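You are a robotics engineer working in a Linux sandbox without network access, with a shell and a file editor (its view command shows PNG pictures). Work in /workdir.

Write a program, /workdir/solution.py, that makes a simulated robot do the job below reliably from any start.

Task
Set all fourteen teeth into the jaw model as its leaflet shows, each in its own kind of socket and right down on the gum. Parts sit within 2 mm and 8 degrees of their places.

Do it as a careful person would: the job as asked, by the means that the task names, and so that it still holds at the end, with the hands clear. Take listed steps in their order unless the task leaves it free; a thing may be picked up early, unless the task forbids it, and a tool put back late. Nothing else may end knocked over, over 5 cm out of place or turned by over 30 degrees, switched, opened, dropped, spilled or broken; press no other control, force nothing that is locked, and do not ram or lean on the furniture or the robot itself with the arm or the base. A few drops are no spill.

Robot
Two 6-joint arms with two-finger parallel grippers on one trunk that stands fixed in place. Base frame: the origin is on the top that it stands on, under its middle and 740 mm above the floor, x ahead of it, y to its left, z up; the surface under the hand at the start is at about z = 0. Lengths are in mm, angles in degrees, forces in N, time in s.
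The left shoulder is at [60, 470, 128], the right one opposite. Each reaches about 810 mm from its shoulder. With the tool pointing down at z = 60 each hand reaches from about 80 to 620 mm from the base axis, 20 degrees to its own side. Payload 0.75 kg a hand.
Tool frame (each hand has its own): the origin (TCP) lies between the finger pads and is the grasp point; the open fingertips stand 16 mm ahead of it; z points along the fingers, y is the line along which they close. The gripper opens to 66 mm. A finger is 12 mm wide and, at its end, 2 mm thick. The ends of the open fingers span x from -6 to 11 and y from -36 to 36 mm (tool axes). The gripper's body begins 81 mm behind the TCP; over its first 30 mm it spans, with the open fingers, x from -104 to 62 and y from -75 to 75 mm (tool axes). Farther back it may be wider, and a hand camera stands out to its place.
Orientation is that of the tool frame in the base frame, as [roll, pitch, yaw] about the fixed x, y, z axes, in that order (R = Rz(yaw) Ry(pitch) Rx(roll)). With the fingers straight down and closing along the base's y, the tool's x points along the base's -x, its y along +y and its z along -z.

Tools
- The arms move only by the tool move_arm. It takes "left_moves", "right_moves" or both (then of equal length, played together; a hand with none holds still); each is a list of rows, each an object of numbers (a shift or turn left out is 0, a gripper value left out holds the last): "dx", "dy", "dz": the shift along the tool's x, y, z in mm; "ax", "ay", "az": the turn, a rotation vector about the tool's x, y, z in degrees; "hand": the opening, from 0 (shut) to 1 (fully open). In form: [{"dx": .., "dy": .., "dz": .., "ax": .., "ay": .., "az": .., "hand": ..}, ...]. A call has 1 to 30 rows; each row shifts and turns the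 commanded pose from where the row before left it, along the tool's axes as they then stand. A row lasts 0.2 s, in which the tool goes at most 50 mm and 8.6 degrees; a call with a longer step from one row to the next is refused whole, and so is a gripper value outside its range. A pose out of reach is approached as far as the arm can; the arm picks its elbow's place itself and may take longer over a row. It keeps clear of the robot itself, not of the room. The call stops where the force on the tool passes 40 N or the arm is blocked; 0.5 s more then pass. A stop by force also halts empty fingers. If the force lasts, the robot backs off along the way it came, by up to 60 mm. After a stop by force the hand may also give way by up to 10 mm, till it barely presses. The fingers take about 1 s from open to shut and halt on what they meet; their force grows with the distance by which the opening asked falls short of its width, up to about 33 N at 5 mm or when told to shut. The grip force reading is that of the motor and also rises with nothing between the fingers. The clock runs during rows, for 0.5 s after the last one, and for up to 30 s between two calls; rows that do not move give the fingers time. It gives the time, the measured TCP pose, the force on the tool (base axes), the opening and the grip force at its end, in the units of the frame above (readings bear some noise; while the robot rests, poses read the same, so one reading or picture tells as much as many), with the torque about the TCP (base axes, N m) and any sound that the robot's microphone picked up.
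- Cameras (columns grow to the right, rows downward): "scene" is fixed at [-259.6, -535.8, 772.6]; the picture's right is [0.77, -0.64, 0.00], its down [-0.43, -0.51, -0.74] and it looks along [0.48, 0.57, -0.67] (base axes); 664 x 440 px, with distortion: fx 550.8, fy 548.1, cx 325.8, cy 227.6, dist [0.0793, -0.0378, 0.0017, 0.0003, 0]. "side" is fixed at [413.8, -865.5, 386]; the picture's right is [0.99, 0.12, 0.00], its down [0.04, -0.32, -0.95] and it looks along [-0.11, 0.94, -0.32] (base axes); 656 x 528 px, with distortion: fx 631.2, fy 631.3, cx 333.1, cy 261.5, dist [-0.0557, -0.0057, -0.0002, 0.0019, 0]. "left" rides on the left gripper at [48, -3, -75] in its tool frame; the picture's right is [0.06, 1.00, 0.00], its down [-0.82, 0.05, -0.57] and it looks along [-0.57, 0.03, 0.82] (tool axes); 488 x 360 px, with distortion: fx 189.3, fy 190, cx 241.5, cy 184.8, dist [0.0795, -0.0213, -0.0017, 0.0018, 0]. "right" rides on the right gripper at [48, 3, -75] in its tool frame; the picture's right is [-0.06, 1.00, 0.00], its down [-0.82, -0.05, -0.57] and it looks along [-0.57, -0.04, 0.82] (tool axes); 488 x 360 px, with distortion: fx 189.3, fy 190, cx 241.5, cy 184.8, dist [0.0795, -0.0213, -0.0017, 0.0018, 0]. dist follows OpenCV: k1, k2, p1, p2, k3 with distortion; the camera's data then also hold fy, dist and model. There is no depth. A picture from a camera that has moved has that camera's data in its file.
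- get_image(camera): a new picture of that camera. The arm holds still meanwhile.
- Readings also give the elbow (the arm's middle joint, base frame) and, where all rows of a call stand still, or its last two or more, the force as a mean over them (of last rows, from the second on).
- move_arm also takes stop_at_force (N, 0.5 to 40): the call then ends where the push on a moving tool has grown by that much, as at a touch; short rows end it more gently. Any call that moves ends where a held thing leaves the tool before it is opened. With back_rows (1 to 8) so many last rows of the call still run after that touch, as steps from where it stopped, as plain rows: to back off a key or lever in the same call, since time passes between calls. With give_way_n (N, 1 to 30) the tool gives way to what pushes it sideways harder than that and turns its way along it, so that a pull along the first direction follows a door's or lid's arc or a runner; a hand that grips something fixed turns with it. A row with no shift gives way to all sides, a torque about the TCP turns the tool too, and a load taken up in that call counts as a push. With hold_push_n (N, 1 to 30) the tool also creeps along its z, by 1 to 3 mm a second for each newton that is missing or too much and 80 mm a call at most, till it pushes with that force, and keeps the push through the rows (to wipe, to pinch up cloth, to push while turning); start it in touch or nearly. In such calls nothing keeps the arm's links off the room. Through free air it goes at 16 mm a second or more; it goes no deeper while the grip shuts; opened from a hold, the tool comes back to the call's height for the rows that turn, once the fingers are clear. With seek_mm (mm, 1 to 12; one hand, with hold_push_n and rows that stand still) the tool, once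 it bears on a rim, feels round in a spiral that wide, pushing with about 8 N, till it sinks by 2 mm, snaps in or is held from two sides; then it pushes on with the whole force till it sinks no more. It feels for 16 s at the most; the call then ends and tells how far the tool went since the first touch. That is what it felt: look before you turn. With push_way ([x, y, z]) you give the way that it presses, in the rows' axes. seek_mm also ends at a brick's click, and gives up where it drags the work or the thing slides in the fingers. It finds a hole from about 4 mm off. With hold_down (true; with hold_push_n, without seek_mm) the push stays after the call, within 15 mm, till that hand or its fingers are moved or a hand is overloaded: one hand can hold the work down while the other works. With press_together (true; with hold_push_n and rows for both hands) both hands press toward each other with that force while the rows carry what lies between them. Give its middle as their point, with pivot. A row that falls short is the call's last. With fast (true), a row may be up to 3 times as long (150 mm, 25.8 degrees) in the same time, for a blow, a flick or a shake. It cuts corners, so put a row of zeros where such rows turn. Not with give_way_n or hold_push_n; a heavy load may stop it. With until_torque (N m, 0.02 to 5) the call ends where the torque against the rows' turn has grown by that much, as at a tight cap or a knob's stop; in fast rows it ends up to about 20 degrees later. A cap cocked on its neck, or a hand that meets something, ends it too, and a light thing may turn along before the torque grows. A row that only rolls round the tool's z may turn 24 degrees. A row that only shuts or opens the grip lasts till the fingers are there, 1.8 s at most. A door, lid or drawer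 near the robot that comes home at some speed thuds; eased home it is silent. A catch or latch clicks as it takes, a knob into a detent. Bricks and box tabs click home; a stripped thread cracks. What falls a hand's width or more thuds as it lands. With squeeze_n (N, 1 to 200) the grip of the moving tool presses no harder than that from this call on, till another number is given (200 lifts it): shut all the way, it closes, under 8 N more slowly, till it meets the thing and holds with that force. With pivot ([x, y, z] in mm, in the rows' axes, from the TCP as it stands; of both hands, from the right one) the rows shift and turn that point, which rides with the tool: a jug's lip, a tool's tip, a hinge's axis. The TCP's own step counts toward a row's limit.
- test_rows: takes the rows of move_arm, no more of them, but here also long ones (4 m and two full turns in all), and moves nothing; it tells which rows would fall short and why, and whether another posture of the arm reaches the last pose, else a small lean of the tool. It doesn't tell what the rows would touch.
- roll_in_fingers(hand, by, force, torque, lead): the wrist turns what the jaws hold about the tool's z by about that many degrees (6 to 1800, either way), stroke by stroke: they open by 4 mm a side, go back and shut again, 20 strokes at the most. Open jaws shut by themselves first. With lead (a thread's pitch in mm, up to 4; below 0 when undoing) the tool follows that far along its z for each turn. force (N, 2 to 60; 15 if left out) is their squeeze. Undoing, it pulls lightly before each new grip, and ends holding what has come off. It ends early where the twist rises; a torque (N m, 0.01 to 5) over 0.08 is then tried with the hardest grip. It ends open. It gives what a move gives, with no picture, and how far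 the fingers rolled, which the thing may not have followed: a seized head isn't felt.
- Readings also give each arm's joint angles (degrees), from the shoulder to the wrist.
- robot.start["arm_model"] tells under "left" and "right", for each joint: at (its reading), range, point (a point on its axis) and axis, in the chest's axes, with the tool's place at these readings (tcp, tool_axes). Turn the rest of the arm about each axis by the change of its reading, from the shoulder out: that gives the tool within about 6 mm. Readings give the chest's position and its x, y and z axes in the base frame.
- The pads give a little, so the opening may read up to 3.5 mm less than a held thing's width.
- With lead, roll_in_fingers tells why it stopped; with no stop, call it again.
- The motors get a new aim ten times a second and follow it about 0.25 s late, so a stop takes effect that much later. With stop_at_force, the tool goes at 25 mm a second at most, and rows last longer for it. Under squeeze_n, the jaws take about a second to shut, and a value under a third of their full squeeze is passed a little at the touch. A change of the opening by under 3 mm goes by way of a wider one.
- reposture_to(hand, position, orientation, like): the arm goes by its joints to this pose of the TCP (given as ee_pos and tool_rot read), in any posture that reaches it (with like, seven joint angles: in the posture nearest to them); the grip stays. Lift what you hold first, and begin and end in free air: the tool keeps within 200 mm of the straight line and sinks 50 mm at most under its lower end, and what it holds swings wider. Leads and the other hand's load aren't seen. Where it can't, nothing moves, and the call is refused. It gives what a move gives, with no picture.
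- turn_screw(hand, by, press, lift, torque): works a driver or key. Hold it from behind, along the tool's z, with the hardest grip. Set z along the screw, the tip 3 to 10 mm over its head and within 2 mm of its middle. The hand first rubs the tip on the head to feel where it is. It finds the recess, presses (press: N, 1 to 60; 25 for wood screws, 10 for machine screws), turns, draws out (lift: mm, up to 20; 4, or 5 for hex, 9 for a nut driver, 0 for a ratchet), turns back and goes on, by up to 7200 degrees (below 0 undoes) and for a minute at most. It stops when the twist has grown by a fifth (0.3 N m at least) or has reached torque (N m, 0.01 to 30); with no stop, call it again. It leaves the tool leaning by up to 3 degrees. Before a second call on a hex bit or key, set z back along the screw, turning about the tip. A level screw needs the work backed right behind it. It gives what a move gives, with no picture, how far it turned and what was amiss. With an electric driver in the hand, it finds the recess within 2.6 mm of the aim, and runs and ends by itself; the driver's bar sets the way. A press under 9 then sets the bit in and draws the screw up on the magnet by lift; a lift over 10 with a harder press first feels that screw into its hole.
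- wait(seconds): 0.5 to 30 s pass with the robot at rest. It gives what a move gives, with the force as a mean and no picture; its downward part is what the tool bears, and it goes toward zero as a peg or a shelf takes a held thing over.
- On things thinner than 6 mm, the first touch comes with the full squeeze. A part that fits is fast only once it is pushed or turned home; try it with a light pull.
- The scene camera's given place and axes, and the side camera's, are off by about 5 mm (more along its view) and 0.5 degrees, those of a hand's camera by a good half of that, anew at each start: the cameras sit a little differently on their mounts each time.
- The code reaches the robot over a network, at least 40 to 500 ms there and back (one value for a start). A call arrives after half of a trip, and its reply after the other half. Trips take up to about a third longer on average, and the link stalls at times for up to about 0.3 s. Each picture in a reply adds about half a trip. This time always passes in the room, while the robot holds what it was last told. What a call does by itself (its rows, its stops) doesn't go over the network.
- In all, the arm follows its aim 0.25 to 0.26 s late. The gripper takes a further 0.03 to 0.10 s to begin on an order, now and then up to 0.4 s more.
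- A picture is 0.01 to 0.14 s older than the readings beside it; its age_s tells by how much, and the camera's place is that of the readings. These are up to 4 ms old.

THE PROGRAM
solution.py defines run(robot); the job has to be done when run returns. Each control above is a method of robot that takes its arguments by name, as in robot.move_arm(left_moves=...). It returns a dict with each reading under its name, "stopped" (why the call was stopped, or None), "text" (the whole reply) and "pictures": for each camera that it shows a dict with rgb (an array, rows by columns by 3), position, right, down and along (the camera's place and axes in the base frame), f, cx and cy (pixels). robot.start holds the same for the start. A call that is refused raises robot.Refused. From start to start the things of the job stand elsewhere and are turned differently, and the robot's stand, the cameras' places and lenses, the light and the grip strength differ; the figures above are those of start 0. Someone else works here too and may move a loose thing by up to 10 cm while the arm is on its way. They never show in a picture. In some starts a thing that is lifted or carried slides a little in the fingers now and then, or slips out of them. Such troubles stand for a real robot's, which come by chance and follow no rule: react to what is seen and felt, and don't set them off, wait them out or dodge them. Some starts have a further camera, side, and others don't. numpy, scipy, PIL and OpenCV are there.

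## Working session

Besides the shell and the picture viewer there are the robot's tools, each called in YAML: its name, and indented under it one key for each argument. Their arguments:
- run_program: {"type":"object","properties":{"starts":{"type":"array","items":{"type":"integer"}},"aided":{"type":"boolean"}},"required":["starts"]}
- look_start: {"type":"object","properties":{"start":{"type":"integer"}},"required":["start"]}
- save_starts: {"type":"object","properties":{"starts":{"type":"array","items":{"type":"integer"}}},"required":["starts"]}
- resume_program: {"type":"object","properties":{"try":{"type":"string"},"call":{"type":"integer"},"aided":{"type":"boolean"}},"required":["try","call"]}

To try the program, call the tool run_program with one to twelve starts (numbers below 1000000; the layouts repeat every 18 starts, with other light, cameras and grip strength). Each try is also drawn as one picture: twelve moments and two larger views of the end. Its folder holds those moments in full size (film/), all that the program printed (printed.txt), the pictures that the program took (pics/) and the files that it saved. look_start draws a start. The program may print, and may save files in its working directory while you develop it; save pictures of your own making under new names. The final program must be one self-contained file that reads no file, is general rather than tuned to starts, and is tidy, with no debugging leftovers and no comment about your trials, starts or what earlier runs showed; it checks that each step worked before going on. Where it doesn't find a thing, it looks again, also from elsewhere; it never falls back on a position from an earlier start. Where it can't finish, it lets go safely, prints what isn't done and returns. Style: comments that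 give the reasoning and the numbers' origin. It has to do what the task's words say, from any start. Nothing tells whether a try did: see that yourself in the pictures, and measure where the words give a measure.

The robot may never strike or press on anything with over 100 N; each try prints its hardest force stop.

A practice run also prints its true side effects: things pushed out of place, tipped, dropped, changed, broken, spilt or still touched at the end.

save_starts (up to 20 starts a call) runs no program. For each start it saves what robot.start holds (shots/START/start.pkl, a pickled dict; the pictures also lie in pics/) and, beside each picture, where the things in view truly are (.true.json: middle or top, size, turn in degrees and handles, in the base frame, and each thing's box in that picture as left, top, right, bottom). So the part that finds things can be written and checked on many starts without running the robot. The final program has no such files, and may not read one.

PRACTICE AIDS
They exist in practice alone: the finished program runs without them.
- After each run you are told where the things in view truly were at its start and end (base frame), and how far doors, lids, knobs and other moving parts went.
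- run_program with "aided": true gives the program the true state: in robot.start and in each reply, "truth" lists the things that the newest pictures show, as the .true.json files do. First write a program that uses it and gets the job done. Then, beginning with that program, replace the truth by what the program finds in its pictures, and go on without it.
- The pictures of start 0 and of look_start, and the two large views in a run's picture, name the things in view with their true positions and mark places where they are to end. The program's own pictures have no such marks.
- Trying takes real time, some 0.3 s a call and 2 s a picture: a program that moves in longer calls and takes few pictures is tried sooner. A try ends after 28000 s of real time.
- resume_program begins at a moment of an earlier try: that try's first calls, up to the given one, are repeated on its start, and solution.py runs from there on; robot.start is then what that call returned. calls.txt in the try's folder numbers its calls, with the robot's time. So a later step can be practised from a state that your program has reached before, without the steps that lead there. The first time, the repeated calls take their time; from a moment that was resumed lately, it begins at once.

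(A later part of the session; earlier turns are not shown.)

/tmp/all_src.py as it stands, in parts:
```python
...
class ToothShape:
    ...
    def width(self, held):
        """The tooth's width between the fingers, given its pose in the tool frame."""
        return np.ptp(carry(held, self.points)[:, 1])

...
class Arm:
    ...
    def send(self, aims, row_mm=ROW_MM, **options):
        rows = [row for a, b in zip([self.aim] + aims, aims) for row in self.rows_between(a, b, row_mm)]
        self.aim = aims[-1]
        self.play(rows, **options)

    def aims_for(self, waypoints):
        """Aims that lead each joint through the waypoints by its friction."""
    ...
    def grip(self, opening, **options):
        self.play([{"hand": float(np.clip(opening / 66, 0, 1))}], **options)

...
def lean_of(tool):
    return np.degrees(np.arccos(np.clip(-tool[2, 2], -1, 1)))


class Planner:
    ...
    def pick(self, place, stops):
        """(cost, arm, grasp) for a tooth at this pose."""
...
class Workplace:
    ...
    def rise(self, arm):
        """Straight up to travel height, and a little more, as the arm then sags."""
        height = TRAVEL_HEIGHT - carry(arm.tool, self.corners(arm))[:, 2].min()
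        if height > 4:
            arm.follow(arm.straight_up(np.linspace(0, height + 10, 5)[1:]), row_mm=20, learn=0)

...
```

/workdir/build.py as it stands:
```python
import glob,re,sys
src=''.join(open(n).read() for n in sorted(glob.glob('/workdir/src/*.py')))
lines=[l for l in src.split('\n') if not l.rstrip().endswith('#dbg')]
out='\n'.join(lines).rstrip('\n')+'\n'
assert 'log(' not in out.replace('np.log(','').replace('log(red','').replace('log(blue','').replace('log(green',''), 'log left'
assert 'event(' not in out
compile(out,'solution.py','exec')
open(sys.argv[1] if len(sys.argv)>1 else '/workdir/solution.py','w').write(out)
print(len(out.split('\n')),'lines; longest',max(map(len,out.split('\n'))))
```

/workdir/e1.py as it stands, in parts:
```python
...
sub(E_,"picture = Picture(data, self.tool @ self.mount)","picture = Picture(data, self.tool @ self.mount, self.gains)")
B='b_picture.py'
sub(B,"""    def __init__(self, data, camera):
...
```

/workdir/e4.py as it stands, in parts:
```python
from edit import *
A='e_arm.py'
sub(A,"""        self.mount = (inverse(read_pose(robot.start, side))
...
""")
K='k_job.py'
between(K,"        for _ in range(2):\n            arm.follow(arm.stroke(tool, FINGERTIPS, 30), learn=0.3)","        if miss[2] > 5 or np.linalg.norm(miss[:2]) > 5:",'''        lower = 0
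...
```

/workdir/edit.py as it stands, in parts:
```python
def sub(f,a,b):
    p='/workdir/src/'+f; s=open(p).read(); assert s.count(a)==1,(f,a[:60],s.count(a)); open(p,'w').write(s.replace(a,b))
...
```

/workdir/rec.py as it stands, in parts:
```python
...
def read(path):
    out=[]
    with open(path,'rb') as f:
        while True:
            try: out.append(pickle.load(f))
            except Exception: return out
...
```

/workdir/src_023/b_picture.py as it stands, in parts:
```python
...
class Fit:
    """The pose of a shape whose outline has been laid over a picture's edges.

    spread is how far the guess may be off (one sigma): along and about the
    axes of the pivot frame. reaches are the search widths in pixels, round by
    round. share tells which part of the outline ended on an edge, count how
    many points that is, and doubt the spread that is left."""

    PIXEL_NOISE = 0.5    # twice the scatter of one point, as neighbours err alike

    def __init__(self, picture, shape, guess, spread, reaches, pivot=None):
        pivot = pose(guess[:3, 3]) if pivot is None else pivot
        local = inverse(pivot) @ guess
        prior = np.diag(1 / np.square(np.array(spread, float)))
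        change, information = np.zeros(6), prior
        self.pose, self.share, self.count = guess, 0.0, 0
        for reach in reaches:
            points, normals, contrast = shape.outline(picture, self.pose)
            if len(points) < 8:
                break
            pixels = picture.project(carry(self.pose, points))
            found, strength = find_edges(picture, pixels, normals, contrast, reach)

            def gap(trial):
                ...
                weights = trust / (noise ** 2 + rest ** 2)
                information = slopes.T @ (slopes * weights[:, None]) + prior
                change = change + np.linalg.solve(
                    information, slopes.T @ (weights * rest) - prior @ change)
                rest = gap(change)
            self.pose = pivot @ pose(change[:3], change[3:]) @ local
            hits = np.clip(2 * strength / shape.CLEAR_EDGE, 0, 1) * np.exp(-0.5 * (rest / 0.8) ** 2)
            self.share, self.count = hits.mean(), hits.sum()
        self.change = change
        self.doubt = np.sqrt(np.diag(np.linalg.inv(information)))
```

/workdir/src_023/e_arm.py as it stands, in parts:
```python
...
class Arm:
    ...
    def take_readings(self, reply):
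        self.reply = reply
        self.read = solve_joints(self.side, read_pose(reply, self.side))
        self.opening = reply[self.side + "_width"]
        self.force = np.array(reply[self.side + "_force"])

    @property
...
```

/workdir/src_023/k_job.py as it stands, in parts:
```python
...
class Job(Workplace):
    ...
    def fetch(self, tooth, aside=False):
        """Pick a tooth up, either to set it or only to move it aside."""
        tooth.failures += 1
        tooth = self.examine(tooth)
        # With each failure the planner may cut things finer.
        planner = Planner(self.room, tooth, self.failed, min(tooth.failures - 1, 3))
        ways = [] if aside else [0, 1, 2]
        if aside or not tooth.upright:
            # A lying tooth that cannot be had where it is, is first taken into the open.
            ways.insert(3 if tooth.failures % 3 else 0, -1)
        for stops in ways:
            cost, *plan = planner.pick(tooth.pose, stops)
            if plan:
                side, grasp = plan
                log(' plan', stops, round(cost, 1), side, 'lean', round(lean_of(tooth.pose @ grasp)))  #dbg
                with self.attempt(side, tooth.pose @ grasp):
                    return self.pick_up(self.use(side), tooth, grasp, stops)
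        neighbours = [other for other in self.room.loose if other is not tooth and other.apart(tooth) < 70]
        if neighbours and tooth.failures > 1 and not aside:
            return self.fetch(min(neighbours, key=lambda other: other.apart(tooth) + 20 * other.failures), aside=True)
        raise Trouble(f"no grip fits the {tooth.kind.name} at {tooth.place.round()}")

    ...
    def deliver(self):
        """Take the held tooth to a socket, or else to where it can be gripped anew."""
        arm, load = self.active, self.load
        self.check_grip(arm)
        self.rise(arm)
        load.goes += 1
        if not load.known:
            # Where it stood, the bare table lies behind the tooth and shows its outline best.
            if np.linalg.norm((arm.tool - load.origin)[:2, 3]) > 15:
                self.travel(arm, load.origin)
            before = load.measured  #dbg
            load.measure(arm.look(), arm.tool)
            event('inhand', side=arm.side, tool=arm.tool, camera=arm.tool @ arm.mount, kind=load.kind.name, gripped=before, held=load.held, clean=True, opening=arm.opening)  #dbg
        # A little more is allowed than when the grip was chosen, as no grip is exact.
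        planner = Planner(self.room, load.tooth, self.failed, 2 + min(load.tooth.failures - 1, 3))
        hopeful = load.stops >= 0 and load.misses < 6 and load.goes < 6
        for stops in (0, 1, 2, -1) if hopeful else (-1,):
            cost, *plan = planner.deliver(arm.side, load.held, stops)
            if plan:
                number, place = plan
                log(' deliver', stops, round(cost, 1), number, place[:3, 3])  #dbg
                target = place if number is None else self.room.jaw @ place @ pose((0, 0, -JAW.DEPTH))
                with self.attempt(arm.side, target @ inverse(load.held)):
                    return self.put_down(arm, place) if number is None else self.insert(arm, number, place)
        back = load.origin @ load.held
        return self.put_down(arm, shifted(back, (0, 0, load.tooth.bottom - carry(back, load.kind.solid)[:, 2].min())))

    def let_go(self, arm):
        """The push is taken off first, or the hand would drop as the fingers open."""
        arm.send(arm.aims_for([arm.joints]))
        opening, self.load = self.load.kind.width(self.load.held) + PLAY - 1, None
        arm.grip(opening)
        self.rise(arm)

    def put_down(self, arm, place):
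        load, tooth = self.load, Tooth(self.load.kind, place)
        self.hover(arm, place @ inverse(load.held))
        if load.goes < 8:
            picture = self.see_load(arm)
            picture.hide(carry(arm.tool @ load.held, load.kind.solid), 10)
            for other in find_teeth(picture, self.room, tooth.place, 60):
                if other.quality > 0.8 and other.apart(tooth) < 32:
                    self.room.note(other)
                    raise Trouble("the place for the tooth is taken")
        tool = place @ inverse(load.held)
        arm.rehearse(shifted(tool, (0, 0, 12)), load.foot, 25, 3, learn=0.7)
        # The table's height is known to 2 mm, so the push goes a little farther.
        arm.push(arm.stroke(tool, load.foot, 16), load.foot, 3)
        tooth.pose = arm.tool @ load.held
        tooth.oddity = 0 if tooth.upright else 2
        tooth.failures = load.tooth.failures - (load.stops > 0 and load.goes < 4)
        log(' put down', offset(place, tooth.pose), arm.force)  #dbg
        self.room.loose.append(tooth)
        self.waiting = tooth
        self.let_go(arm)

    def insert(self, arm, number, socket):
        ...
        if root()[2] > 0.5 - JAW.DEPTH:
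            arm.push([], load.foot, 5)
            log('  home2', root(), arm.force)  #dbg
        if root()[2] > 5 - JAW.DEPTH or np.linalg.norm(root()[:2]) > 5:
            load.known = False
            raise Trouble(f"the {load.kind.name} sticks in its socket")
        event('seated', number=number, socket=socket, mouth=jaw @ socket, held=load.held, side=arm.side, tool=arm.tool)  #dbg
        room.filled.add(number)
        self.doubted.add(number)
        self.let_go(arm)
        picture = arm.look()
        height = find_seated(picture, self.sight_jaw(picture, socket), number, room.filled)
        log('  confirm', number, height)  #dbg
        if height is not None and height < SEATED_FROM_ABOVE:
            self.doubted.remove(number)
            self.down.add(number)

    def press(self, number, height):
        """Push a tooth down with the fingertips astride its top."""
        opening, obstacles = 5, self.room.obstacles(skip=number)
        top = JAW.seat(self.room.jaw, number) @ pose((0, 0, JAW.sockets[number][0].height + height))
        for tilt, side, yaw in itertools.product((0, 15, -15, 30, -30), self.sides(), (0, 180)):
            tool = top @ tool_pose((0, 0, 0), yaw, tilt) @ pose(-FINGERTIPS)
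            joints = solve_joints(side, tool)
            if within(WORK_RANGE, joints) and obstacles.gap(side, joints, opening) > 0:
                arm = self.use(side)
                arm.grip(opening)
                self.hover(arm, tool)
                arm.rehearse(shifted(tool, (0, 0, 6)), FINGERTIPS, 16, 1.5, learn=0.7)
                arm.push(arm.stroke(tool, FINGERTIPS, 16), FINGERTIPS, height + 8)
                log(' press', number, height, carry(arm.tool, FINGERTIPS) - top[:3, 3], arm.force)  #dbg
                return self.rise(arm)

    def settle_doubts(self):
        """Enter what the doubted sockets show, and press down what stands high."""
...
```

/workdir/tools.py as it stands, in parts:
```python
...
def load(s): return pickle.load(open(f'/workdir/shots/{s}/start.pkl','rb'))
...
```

```bash
cd /workdir && cat src/g_room.py src/h_plan.py src/i_load.py
```

```text
# ----------------------------------------------------------- keeping clear

# The hand as convex parts in the tool frame, for y >= 0. A finger's y counts
# from its gripping face. The rail and the housing with the camera follow.
FINGER_PARTS = [np.vstack([grid([-3, 8.5], [0, 2], [16]), grid([-11, 13.6], [0, 13.2], [-10])]),
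                np.vstack([grid([-11, 13.6], [0, 13.2], [-10]), grid([-27, 29], [0, 38], [-45, -72])])]
BODY_PARTS = [grid([-27, 31], [-76, 76], [-70, -111]),
              np.vstack([grid([-104, 64], [-28, 28], [-92, -140]), grid([-25, 64], [-28, 28], [-68])])]
FINGER_PLANES = [planes_of(part) for part in FINGER_PARTS]
BODY_PLANES = [planes_of(part) for part in BODY_PARTS]
LINK_RADIUS = 45        # of the wrist and the forearm
# The robot's own stand, ring by ring: the post at the origin and the arms' feet.
STAND = np.vstack([carry(on_table(x, y, yaw), grid([radius], [0], heights)) for x, y, radius, heights in (
    (0, 0, 48, [20, 45]), (0, 0, 42, [70, 110]), (0, 0, 25, np.arange(130, 600, 20)),
    (60, 470, 50, np.arange(30, 200, 25)), (60, -470, 50, np.arange(30, 200, 25))) for yaw in range(0, 360, 20)])
# Travel keeps this high: a canine in the jaw reaches 68, and an arm sags by up to 12.
TRAVEL_HEIGHT = 80


def hand_corners(opening):
    fingers = np.vstack(FINGER_PARTS) + [0, opening / 2, 0]
    return np.vstack([fingers, fingers * [1, -1, 1], *BODY_PARTS])


def at_travel_height(tool, corners):
    """The pose straight above, where the lowest corner is a little over travel height."""
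    return shifted(tool, (0, 0, max(0, TRAVEL_HEIGHT + 4 - carry(tool, corners)[:, 2].min())))


def distance_to_line(points, start, end):
    part = np.clip((points - start) @ (end - start) / np.sum((end - start) ** 2), 0, 1)
    return np.linalg.norm(points - start - part[:, None] * (end - start), axis=1)


class Room:
    """What is known to stand on the table."""

    RACK = np.array([100, 50, 22])      # half length, half width, height
    LEVELS = (0, JAW.PLATE, RACK[2], JAW.TOP)
    LEAFLET = 210                       # half width; it leans back from its foot

    def __init__(self, jaw):
        self.jaw = jaw
        # Until the leaflet is found, it is taken to be as near as it could stand.
        self.leaflet = on_table(max(jaw[0, 3] + 120, 400), 0)
        self.racks = []
        self.loose = []         # teeth that still have to be set
        self.filled = set()     # numbers of the sockets that hold one
        self.lost_at = None     # where a tooth was last seen before it went missing

    def hide_seated(self, picture):
        JAW.hide_teeth(picture, self.jaw, self.filled)

    def hide_leaflet(self, picture):
        """It stands like a tent, and its drawings have the teeth's colours."""
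        for side in (-1, 1):
            picture.hide(carry(self.leaflet, np.vstack([grid([0, 200], [0, side * self.LEAFLET], [0]),
                                                        grid([90, 120], [0, side * self.LEAFLET], [275])])), 1)

    def before_leaflet(self, eye, point):
        """Whether the leaflet, white and gaudy, is the background of a tooth seen from eye."""
        top = point + [0, 0, 25]
        x, y, _ = carry(inverse(self.leaflet), eye + (top - eye) * eye[2] / (eye[2] - top[2]))
        return x > -8 and abs(y) < self.LEAFLET + 15

    def on_table(self, place):
        return -40 < place[0] < self.leaflet[0, 3] + 220 and abs(place[1]) < 520

    def levels_near(self, place):
        """The heights of the surfaces that a tooth there could rest on."""
        local = carry(inverse(self.jaw), place)
        levels = [] if inside_outline(0.85 * JAW.CORNERS, local) else [0]
        if inside_outline(1.1 * JAW.CORNERS, local):
            levels.append(JAW.PLATE)
        if np.linalg.norm((JAW.ridge - local)[:, :2], axis=1).min() < 22:
            levels.append(JAW.TOP)
        for rack in self.racks:
            if (np.abs(carry(inverse(rack), place)) - self.RACK)[:2].max() < 8:
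                levels.append(self.RACK[2])
        return levels

    def leaflet_points(self, foot):
        across, up = grid(np.linspace(-self.LEAFLET, self.LEAFLET, 29), np.arange(0, 301, 15)).T
        return carry(foot, np.c_[up * np.cos(np.radians(72)), across, up])

    def obstacles(self, skip=None):
        """Points on all things but one tooth, each with the distance to keep from it."""
        # Another job's leaflet stands in line with this one, right of the teeth.
        feet = [self.leaflet, on_table(self.leaflet[0, 3] - 20, -540)]
        things = [(self.leaflet_points(foot), 12) for foot in feet] + [(STAND, 12)]
        things += [(carry(self.jaw, JAW.solid), 1)]
        things += [(carry(tooth.pose, tooth.kind.solid), 3) for tooth in self.loose if tooth is not skip]
        things += [(carry(JAW.seat(self.jaw, n), JAW.sockets[n][0].solid), 0.5) for n in self.filled if n != skip]
        # A fingertip that grazes a rack's top does no harm.
        slabs = [(carry(rack, grid([-1, 1], [-1, 1], [1]) * self.RACK), -1) for rack in self.racks]
        return Obstacles(things, slabs + [(carry(self.jaw, JAW.CORNERS), 0.5)], self.leaflet[0, 3] + 195)

    def note(self, seen, keep=None):
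        """Enter a sighting, unless the tooth is already known from a better one."""
        same = [tooth for tooth in self.loose if tooth.may_be(seen)]
        if all(seen.trust > tooth.trust and tooth is not keep for tooth in same):
            seen.failures = max((tooth.failures for tooth in same), default=0)
            self.loose = [tooth for tooth in self.loose if tooth not in same] + [seen]

    def replace(self, tooth, seen):
        seen.failures = tooth.failures
        self.loose[self.loose.index(tooth)] = seen
        return seen

    def empty_sockets(self, kind):
        return [n for n, socket in enumerate(JAW.sockets) if socket[0] is kind and n not in self.filled]

    def keep_likeliest(self):
        """There are no more loose teeth than empty sockets; the rest only look alike."""
        ranked = sorted(self.loose, key=lambda tooth: -tooth.trust)
        self.loose = [tooth for kind in KINDS
                      for tooth in [t for t in ranked if t.kind is kind][:len(self.empty_sockets(kind))]]


class Obstacles:
    # A wall runs along the table's left end, just past the arm's foot. Right of
    # the teeth lie another job's parts, up to 60 mm high.
    WALL_FOR_HAND, WALL_FOR_ELBOW = 545, 505
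    PARTS_FROM, PARTS_HEIGHT = -270, 70
    BODY = np.vstack(BODY_PARTS)

    def __init__(self, things, slabs, far_wall):
        """Things are given by points, slabs by the corners of their flat tops; both with a margin."""
        self.far_wall, self.slabs = far_wall, []
        for corners, margin in slabs:
            ring = corners[ConvexHull(corners[:, :2]).vertices]
            things = things + [(np.linspace(a, b, int(np.linalg.norm(b - a) / 5)), margin)
                               for a, b in zip(ring, np.roll(ring, 1, 0))]
            self.slabs.append(planes_of(np.vstack([corners, corners - [0, 0, 100]])) - [0, 0, 0, margin])
        self.points = np.vstack([points for points, _ in things])
        self.margins = np.concatenate([np.full(len(points), margin) for points, margin in things])

    def gap(self, side, joints, opening):
        """The room that arm and hand have to spare; below zero they are too near."""
        tool = forward(side, joints)
        palm, wrist = carry(tool, [[0, 0, -130], [0, 0, -WRIST_TO_TCP]])
        elbow = elbow_at(side, joints)
        x, y, z = carry(tool, self.BODY).T
        gaps = [self.far_wall - x, self.WALL_FOR_HAND - y, [self.WALL_FOR_ELBOW - elbow[1]], z - 10,
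                np.maximum(y - self.PARTS_FROM, z - self.PARTS_HEIGHT)]
        high = self.points[:, 2] > palm[2] - 80
        gaps += [distance_to_line(self.points[high], wrist, end) - LINK_RADIUS - self.margins[high]
                 for end in (palm, elbow)]
        corners = carry(tool, hand_corners(opening))
        gaps += [outside_by(planes, corners) for planes in self.slabs]
        local = carry(inverse(tool), self.points)
        local[:, 1] = np.abs(local[:, 1])
        near = np.all(np.abs(local - [-20, 0, -60]) < 110, 1)
        for parts, sideways in ((BODY_PLANES, 0), (FINGER_PLANES, opening / 2)):
            points = local[near] - [0, sideways, 0]
            gaps += [outside_by(planes, points) - self.margins[near] for planes in parts]
        return np.concatenate(gaps).min(initial=30)

    def hides(self, eye, point):
        """Whether something stands in the line of sight."""
        return distance_to_line(self.points, eye, point + 22 * unit(eye - point)).min() < 9

    def route(self, side, start, goal, opening, corners, dice):
        """Waypoints from start to goal on which the corners stay at travel height.

        If the straight way in joint angles is not free, it goes higher, and at
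        last it tries detours at random, the shortest first."""
        def lowest(joints):
            return carry(forward(side, joints), corners)[:, 2].min()

        def raised(joints, by, inward):
            tool = forward(side, joints)
            toward = unit((SHOULDER[side] - tool[:3, 3]) * [1, 1, 0])
            return solve_joints(side, shifted(tool, by * (inward * toward + [0, 0, 1])))

        def length(step):
            return np.linalg.norm(step * [1, 1, 1, 0.5, 0.5, 0.3])

        def ways():
            yield []
            for by, inward in itertools.product((20, 50, 100), (0.4, 0)):
                yield [raised(start, by, inward), raised(goal, by, inward)]
            for parts, spread in (([0.5], 12), ([0.5], 25), ([0.2, 0.8], 18)):
                along = start + np.outer(parts, goal - start)
                detours = along + dice.normal((0, -spread, 0, 0, 0, 0), spread, (80, *along.shape))
                yield from map(list, sorted(detours, key=lambda way: length(way - along)))

        # An end that is already a little too near or too low is no reason to refuse.
        floor = min(TRAVEL_HEIGHT, lowest(start)) - 3
        least = min(0, self.gap(side, start, opening), max(-5, self.gap(side, goal, opening))) - 3
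        for way in ways():
            if all(within(TRAVEL_RANGE, q) and lowest(q) > floor for q in way):
                stops = [start] + way + [goal]
                steps = [q for a, b in zip(stops, stops[1:]) for q in np.linspace(a, b, 2 + int(length(b - a) / 2.5))]
                if all(lowest(q) > floor for q in steps) and all(self.gap(side, q, opening) > least for q in steps):
                    return stops[1:]
        return None


# ---------------------------------------------------------------- planning

FINGERTIPS = np.array([Fingers.MIDDLE, 0, Fingers.TIP])
PLAY = 9        # the least by which the fingers open beyond a tooth's width
DEPTH = 5       # by which their tips pass its belly


def grasps(kind):
    """Tool poses in the tooth's frame, with the fingertips DEPTH past its belly."""
    tips = pose(np.array([0, 0, DEPTH]) - FINGERTIPS)
    return [tool_pose(kind.belly, yaw, tilt) @ tips for yaw in (0, 180, 90, 270) for tilt in range(-180, 180, 15)]


def rough_grasps(tooth):
    """Grips that only serve to get a lying tooth out of a tight place.

    Along a wall there is no room beside it, but it can be taken by its ends, or
    with the very tips of the fingers."""
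    heading, poses = np.degrees(np.arctan2(tooth.pose[1, 2], tooth.pose[0, 2])), []
    across = itertools.product((0, 180), (-4, 0, 4), (DEPTH, 2, -1))
    endwise = itertools.product((80, 90, 100, 260, 270, 280), (-3, 0, 3), (DEPTH,))
    for (yaw, x, depth), tilt in itertools.product([*across, *endwise], range(-45, 46, 15)):
        grasp = inverse(tooth.pose) @ tool_pose(tooth.place, heading + yaw, tilt)
        y = carry(inverse(grasp), tooth.kind.solid)[:, 1]
        poses.append(grasp @ pose(np.array([x, (y.min() + y.max()) / 2, depth]) - FINGERTIPS))
    return poses


def lean_of(tool):
    return np.degrees(np.arccos(np.clip(-tool[2, 2], -1, 1)))


class Planner:
    """Finds the way of one tooth into a socket.

    An arm reaches little more than its own half of the jaw, the fingers only
    fit in from cheek and tongue, and a lying tooth has to be stood up. So the
    tooth may have to be put down and gripped anew; stops counts how often.
    A plan is a tuple that begins with its cost, which is infinite for none."""

    NO_PLAN = (np.inf,)

    def __init__(self, room, tooth, failed, slack):
        self.room, self.tooth, self.kind = room, tooth, tooth.kind
        self.failed, self.slack = failed, slack
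        self.obstacles = room.obstacles(skip=tooth)
        self.grasps = grasps(self.kind)
        self.known = {}

    def effort(self, side, tool, held, steepest):
        """The cost of coming straight down to a pose: least when upright and with room."""
        lean = lean_of(tool)
        if lean > steepest + 2 * self.slack or abs(tool[2, 1]) > 0.33:
            return np.inf
        joints = solve_joints(side, tool)
        if not within(WORK_RANGE + [[-self.slack], [self.slack / 2]], joints):
            return np.inf
        width = self.kind.width(held)
        opening = width + PLAY
        top = at_travel_height(tool, np.vstack([hand_corners(opening), carry(held, self.kind.solid)]))
        above = [solve_joints(side, t) for t in (shifted(tool, (0, 0, 12)), shifted(tool, (0, 0, 28)), top)]
        if not within(TRAVEL_RANGE, above):
            return np.inf
        gap = np.inf
        for step, jaws in [(step, opening) for step in [joints] + above] + [(joints, width - 1)]:
            gap = min(gap, self.obstacles.gap(side, step, jaws))
            if gap < -self.slack:
                return np.inf
        # What has failed is not tried again while there is another way.
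        tried = sum(side == arm and np.linalg.norm(offset(tool, other)) < 14 for arm, other in self.failed)
        return lean / 10 + (max(0, 52 - joints[2]) + max(0, 35 - joints[4])) / 8 + max(0, 4 - gap) / 2 + 5 * tried

    def spots(self):
        """Free places in the middle of the table, the roomiest first."""
        places = grid(np.arange(110, 460, 15), np.arange(-225, 226, 15), [0])
        low = self.obstacles.points[self.obstacles.points[:, 2] < 120, :2]
        free = cKDTree(low).query(places[:, :2])[0]
        spots = []
        for index in np.argsort(np.abs(places[:, 1]) / 8 - np.minimum(free, 60)):
            if free[index] > 28 and all(np.linalg.norm(places[index] - spot) > 50 for spot in spots):
                spots.append(places[index])
        return spots[:14]

    def remembered(self, key, find, *arguments):
            self.known[key] = find(*arguments)

    def into_socket(self, side, held):
        """(cost, the socket's number, its pose in the jaw turned to suit the grip)."""
        plans = [self.NO_PLAN]
        if abs(held[1, 1]) > 0.95:
            for number, flip in itertools.product(self.room.empty_sockets(self.kind), (0, 180)):
                socket = JAW.sockets[number][1] @ on_table(0, 0, flip)
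                tool = self.room.jaw @ socket @ pose((0, 0, -JAW.DEPTH)) @ inverse(held)
                plans.append((self.effort(side, tool, held, 33), number, socket))
        return min(plans, key=lambda plan: plan[0])

    def onto_table(self, side, held, stops):
        """(cost, None, the tooth's pose), from where it goes on with so many stops.

        With stops below zero, any free place will do."""
        attitudes = [(0, 0)] + [(tilt, side + flip) for tilt, side in self.kind.rests[:2] for flip in (0, 180) if stops]
        best, usable = self.NO_PLAN, 0
        for index, spot in enumerate(self.spots):
            before = best[0]
            for tilt, turn in attitudes:
                resting = self.kind.resting(0, tilt, turn)
                if lean_of(resting @ inverse(held)) > 52:
                    continue
                for yaw in range(0, 360, 30):
                    place = on_table(*spot[:2], yaw) @ resting
                    cost = self.effort(side, place @ inverse(held), held, 52) + index / 5 + tilt / 90
                    if cost < best[0] and stops >= 0:
                        cost += self.remembered((index, tilt, turn, yaw, stops), self.pick, place, stops)[0]
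                    best = min(best, (cost, None, place), key=lambda plan: plan[0])
            usable += before < np.inf
            if usable == 2:
                break
        return best

    def deliver(self, side, held, stops):
        return self.onto_table(side, held, stops - 1) if stops else self.into_socket(side, held)

    def pick(self, place, stops):
        """(cost, arm, grasp) for a tooth at this pose."""
        usable = self.grasps + (rough_grasps(self.tooth) if stops < 0 and not self.tooth.upright else [])
        options = []
        for side, (index, grasp) in itertools.product(SHOULDER, enumerate(usable)):
            if stops or (abs(grasp[1, 1]) > 0.95 and lean_of(grasp) < 33):
                shallow = carry(inverse(grasp), self.kind.belly)[2] + DEPTH - Fingers.TIP
                cost = self.effort(side, place @ grasp, inverse(grasp), 58)
                options.append((cost + (index >= len(self.grasps)) * (1 + shallow / 2), side, index))
        best = self.NO_PLAN
        for cost, side, index in sorted(options):
            if cost >= best[0] or (stops and best[0] < np.inf and cost + 4 >= best[0]):
                break
            cost += self.remembered((side, index, stops), self.deliver, side, inverse(usable[index]), stops)[0]
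            best = min(best, (cost, side, usable[index]), key=lambda plan: plan[0])
        return best


class Load:
    """A tooth in the fingers; held is its pose in the tool frame.

    It can slide in the fingers and pivot between their pads. Over the jaw it
    lies in shadow and in front of its like, so a large change seen there is
    only a reason to measure it again over the bare table."""

    def __init__(self, tooth, tool, stops):
        self.tooth, self.kind, self.origin, self.stops = tooth, tooth.kind, tool, stops
        self.misses = self.measures = self.goes = 0
        self.known = False      # whether held can be relied on
        self.knocked = False    # whether it was last found to sit otherwise than it was gripped
        # The flat pads centre the tooth and turn it square to themselves.
        held = inverse(tool) @ tooth.pose
        axis = np.abs(held[1, :3]).argmax()
        self.middle = self.kind.belly if axis < 2 else np.array([0, 0, self.kind.height / 2])
        across = held[:3, axis] * np.sign(held[1, axis])
        square = pose(carry(held, self.middle) * [1, 0, 1], np.degrees(np.cross(across, [0, 1, 0])))
        self.as_gripped = square @ shifted(held, -held[:3, 3]) @ pose(-self.middle)
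        self.held = self.measured = self.as_gripped

    @property
    def foot(self):
        return self.held[:3, 3]

    def best_fit(self, picture, tool, starts, wobble):
        """Each start is a slide along the tool's x and z, a roll and a pitch, from the last measure."""
        whole = copy.copy(picture)
        whole.unmask()
        middle = pose(carry(self.measured, self.middle))
        fits = []
        for x, z, roll, pitch in starts:
            pivot = tool @ middle @ pose((x, 0, z))
            guess = pivot @ pose(turn=(roll, pitch, 0)) @ inverse(middle) @ self.measured
            fits.append(Fit(whole, self.kind, guess, (0.8, 0.6, 1.5, min(wobble, 2), wobble, 2), (3, 3, 2, 2), pivot))
        best = max(fits, key=lambda fit: fit.share)
        return best.share, inverse(tool) @ best.pose

    def near_and_far(self, picture, tool):
        """The best fit if it has at most slid a little, and the best one if it has been knocked."""
        wobble = np.hypot(0.6, 0.7 * self.tooth.wobble)
        far = near = self.best_fit(picture, tool, [(0, 0, 0, 0), (0, 3, 0, 0), (0, -3, 0, 0)], wobble)
        if near[0] < 0.84:
            pitches = [-60, -45, -33, -22, -13, -6, 0, 6, 13, 22, 33, 45, 60]
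            starts = np.vstack([grid([-4, 0, 4], [0, 6], [0], pitches), grid([0], [0], [-7, 7], [-6, 0, 6])])
            far = self.best_fit(picture, tool, starts, 3)
        log(' inhand', round(near[0], 2), offset(self.measured, near[1]), *([] if far is near else ['alt', round(far[0], 2), offset(self.measured, far[1])]))  #dbg
        return near, far

    def measure(self, picture, tool):
        """Seen end-on, its tilt hardly shows, so it is taken to be held as it stood.

        Another fit needs a clear lead, unless its stand was unclear. After
        misses, the one of the two that has not been tried gets its turn."""
        self.measured = self.as_gripped
        near, far = self.near_and_far(picture, tool)
        eager = not self.knocked if self.misses else near[0] < 0.77 and not self.tooth.plainly_upright
        self.knocked = far[0] > max(near[0] + (0.05 if eager else 0.14), 0.72)
        self.held = self.measured = far[1] if self.knocked else near[1]
        self.known = True
        self.measures += 1

    def check(self, picture, tool):
        near, far = self.near_and_far(picture, tool)
        # Each false alarm makes the next one need more.
        if far[0] > max(near[0] + 0.08 + 0.06 * self.measures, 0.68):
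            self.known = False
            raise Trouble(f"the {self.kind.name} seems to have shifted in the fingers")
        if near[0] > 0.72:
            self.held = near[1]
```

```bash
cd /workdir && cat > /tmp/e.py <<'EOF'
from edit import sub
sub('k_job.py', '''            cost, *plan = planner.pick(tooth.pose, stops)
            if plan:
                side, grasp = plan
                log(' plan', stops, round(cost, 1), side, 'lean', round(lean_of(tooth.pose @ grasp)))  #dbg
''', '''            plan = planner.pick(tooth.pose, stops)
            if plan[0] < np.inf:
                _, side, grasp = plan
                log(' plan', stops, round(plan[0], 1), side, 'lean', round(lean_of(tooth.pose @ grasp)))  #dbg
''')
sub('k_job.py', '''            cost, *plan = planner.deliver(arm.side, load.held, stops)
            if plan:
                number, place = plan
                log(' deliver', stops, round(cost, 1), number, place[:3, 3])  #dbg
''', '''            plan = planner.deliver(arm.side, load.held, stops)
            if plan[0] < np.inf:
                _, number, place = plan
                log(' deliver', stops, round(plan[0], 1), number, place[:3, 3])  #dbg
''')
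sub('k_job.py', '''    def let_go(self, arm):
        """The push is taken off first, or the hand would drop as the fingers open."""
        arm.send(arm.aims_for([arm.joints]))
        opening, self.load = self.load.kind.width(self.load.held) + PLAY - 1, None
        arm.grip(opening)
        self.rise(arm)
''', '''    def let_go(self, arm, width):
        """The push is taken off first, or the hand would drop as the fingers open."""
        arm.send(arm.aims_for([arm.joints]))
        self.load = None
        arm.grip(width + PLAY - 1)
        self.rise(arm)
''')
sub('k_job.py', '''        self.waiting = tooth
        self.let_go(arm)
''', '''        self.waiting = tooth
        self.let_go(arm, load.kind.width(load.held))
''')
sub('k_job.py', '''        self.doubted.add(number)
        self.let_go(arm)
''', '''        self.doubted.add(number)
        self.let_go(arm, load.kind.width(load.held))
''')
sub('k_job.py', '''                return self.rise(arm)

    def settle_doubts''', '''                # A pointed tooth wedges itself between the fingers.
                return self.let_go(arm, arm.opening)

    def settle_doubts''')
EOF
PYTHONPATH=/workdir python /tmp/e.py && python build.py && python - <<'EOF'
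import ast,re
src=open('/workdir/solution.py').read()
t=ast.parse(src)
names=[n.id for n in ast.walk(t) if isinstance(n,ast.Name) and isinstance(n.ctx,ast.Load)]
attrs=[n.attr for n in ast.walk(t) if isinstance(n,ast.Attribute) and isinstance(n.ctx,ast.Load)]
used=set(names)|set(attrs)
for n in ast.walk(t):
    if isinstance(n,(ast.FunctionDef,ast.ClassDef)) and n.name not in used and not n.name.startswith('__'): print('unused def',n.name)
    if isinstance(n,(ast.Import,ast.ImportFrom)):
        for a in n.names:
            if (a.asname or a.name) not in used: print('unused import',a.name)
    if isinstance(n,ast.Attribute) and isinstance(n.ctx,ast.Store) and n.attr not in used: print('unused attr',n.attr,n.lineno)
    if isinstance(n,ast.FunctionDef):
        st={m.id for m in ast.walk(n) if isinstance(m,ast.Name) and isinstance(m.ctx,ast.Store)}|{a.arg for a in n.args.args}
        ld={m.id for m in ast.walk(n) if isinstance(m,ast.Name) and isinstance(m.ctx,ast.Load)}
        if st-ld-{'_','self'}: print('unused local',n.name,st-ld-{'_','self'})
for n in t.body:
    if isinstance(n,ast.Assign):
        for m in ast.walk(n):
            if isinstance(m,ast.Name) and isinstance(m.ctx,ast.Store) and m.id not in used: print('unused const',m.id)
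print(re.findall(r'.*(?:log\(|event\(|open\(|trial|start \d|dbg).*',src))
EOF
python -m pyflakes solution.py 2>&1 | head
```

```text
2039 lines; longest 120
unused attr doubt 299
unused attr force 868
['            def gap(trial):', '                moved = carry(pivot @ pose(trial[:3], trial[3:]) @ local, points)', '# tint: log(red / green) and log(blue / green), less those of the table;', '    """log(red / green), log(blue / green) and log(green)."""', '    logs = np.log(rgb)']
python3.13: No module named pyflakes
```

```bash
cd /workdir && cat > /tmp/e.py <<'EOF'
from edit import sub
sub('b_picture.py', '''    round. share tells which part of the outline ended on an edge, count how
    many points that is, and doubt the spread that is left."""''', '''    round. share tells which part of the outline ended on an edge, and count
    how many points that is."""''')
sub('b_picture.py', '''        change, information = np.zeros(6), prior
''', '''        change = np.zeros(6)
        information = prior  #dbg
''')
sub('b_picture.py', '''        self.change = change
        self.doubt = np.sqrt(np.diag(np.linalg.inv(information)))
''', '''        self.change = change  #dbg
        self.doubt = np.sqrt(np.diag(np.linalg.inv(information)))  #dbg
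''')
sub('e_arm.py', '''        self.force = np.array(reply[self.side + "_force"])
''', '''        self.force = np.array(reply[self.side + "_force"])  #dbg
''')
EOF
PYTHONPATH=/workdir python /tmp/e.py && python build.py && grep -n -E "\.change|\.doubt\b|\.force" solution.py; python -c "import solution; print('ok')"; rm -rf src_024; cp -r src src_024; cp solution.py final_024.py
```

```text
2036 lines; longest 120
ok
```

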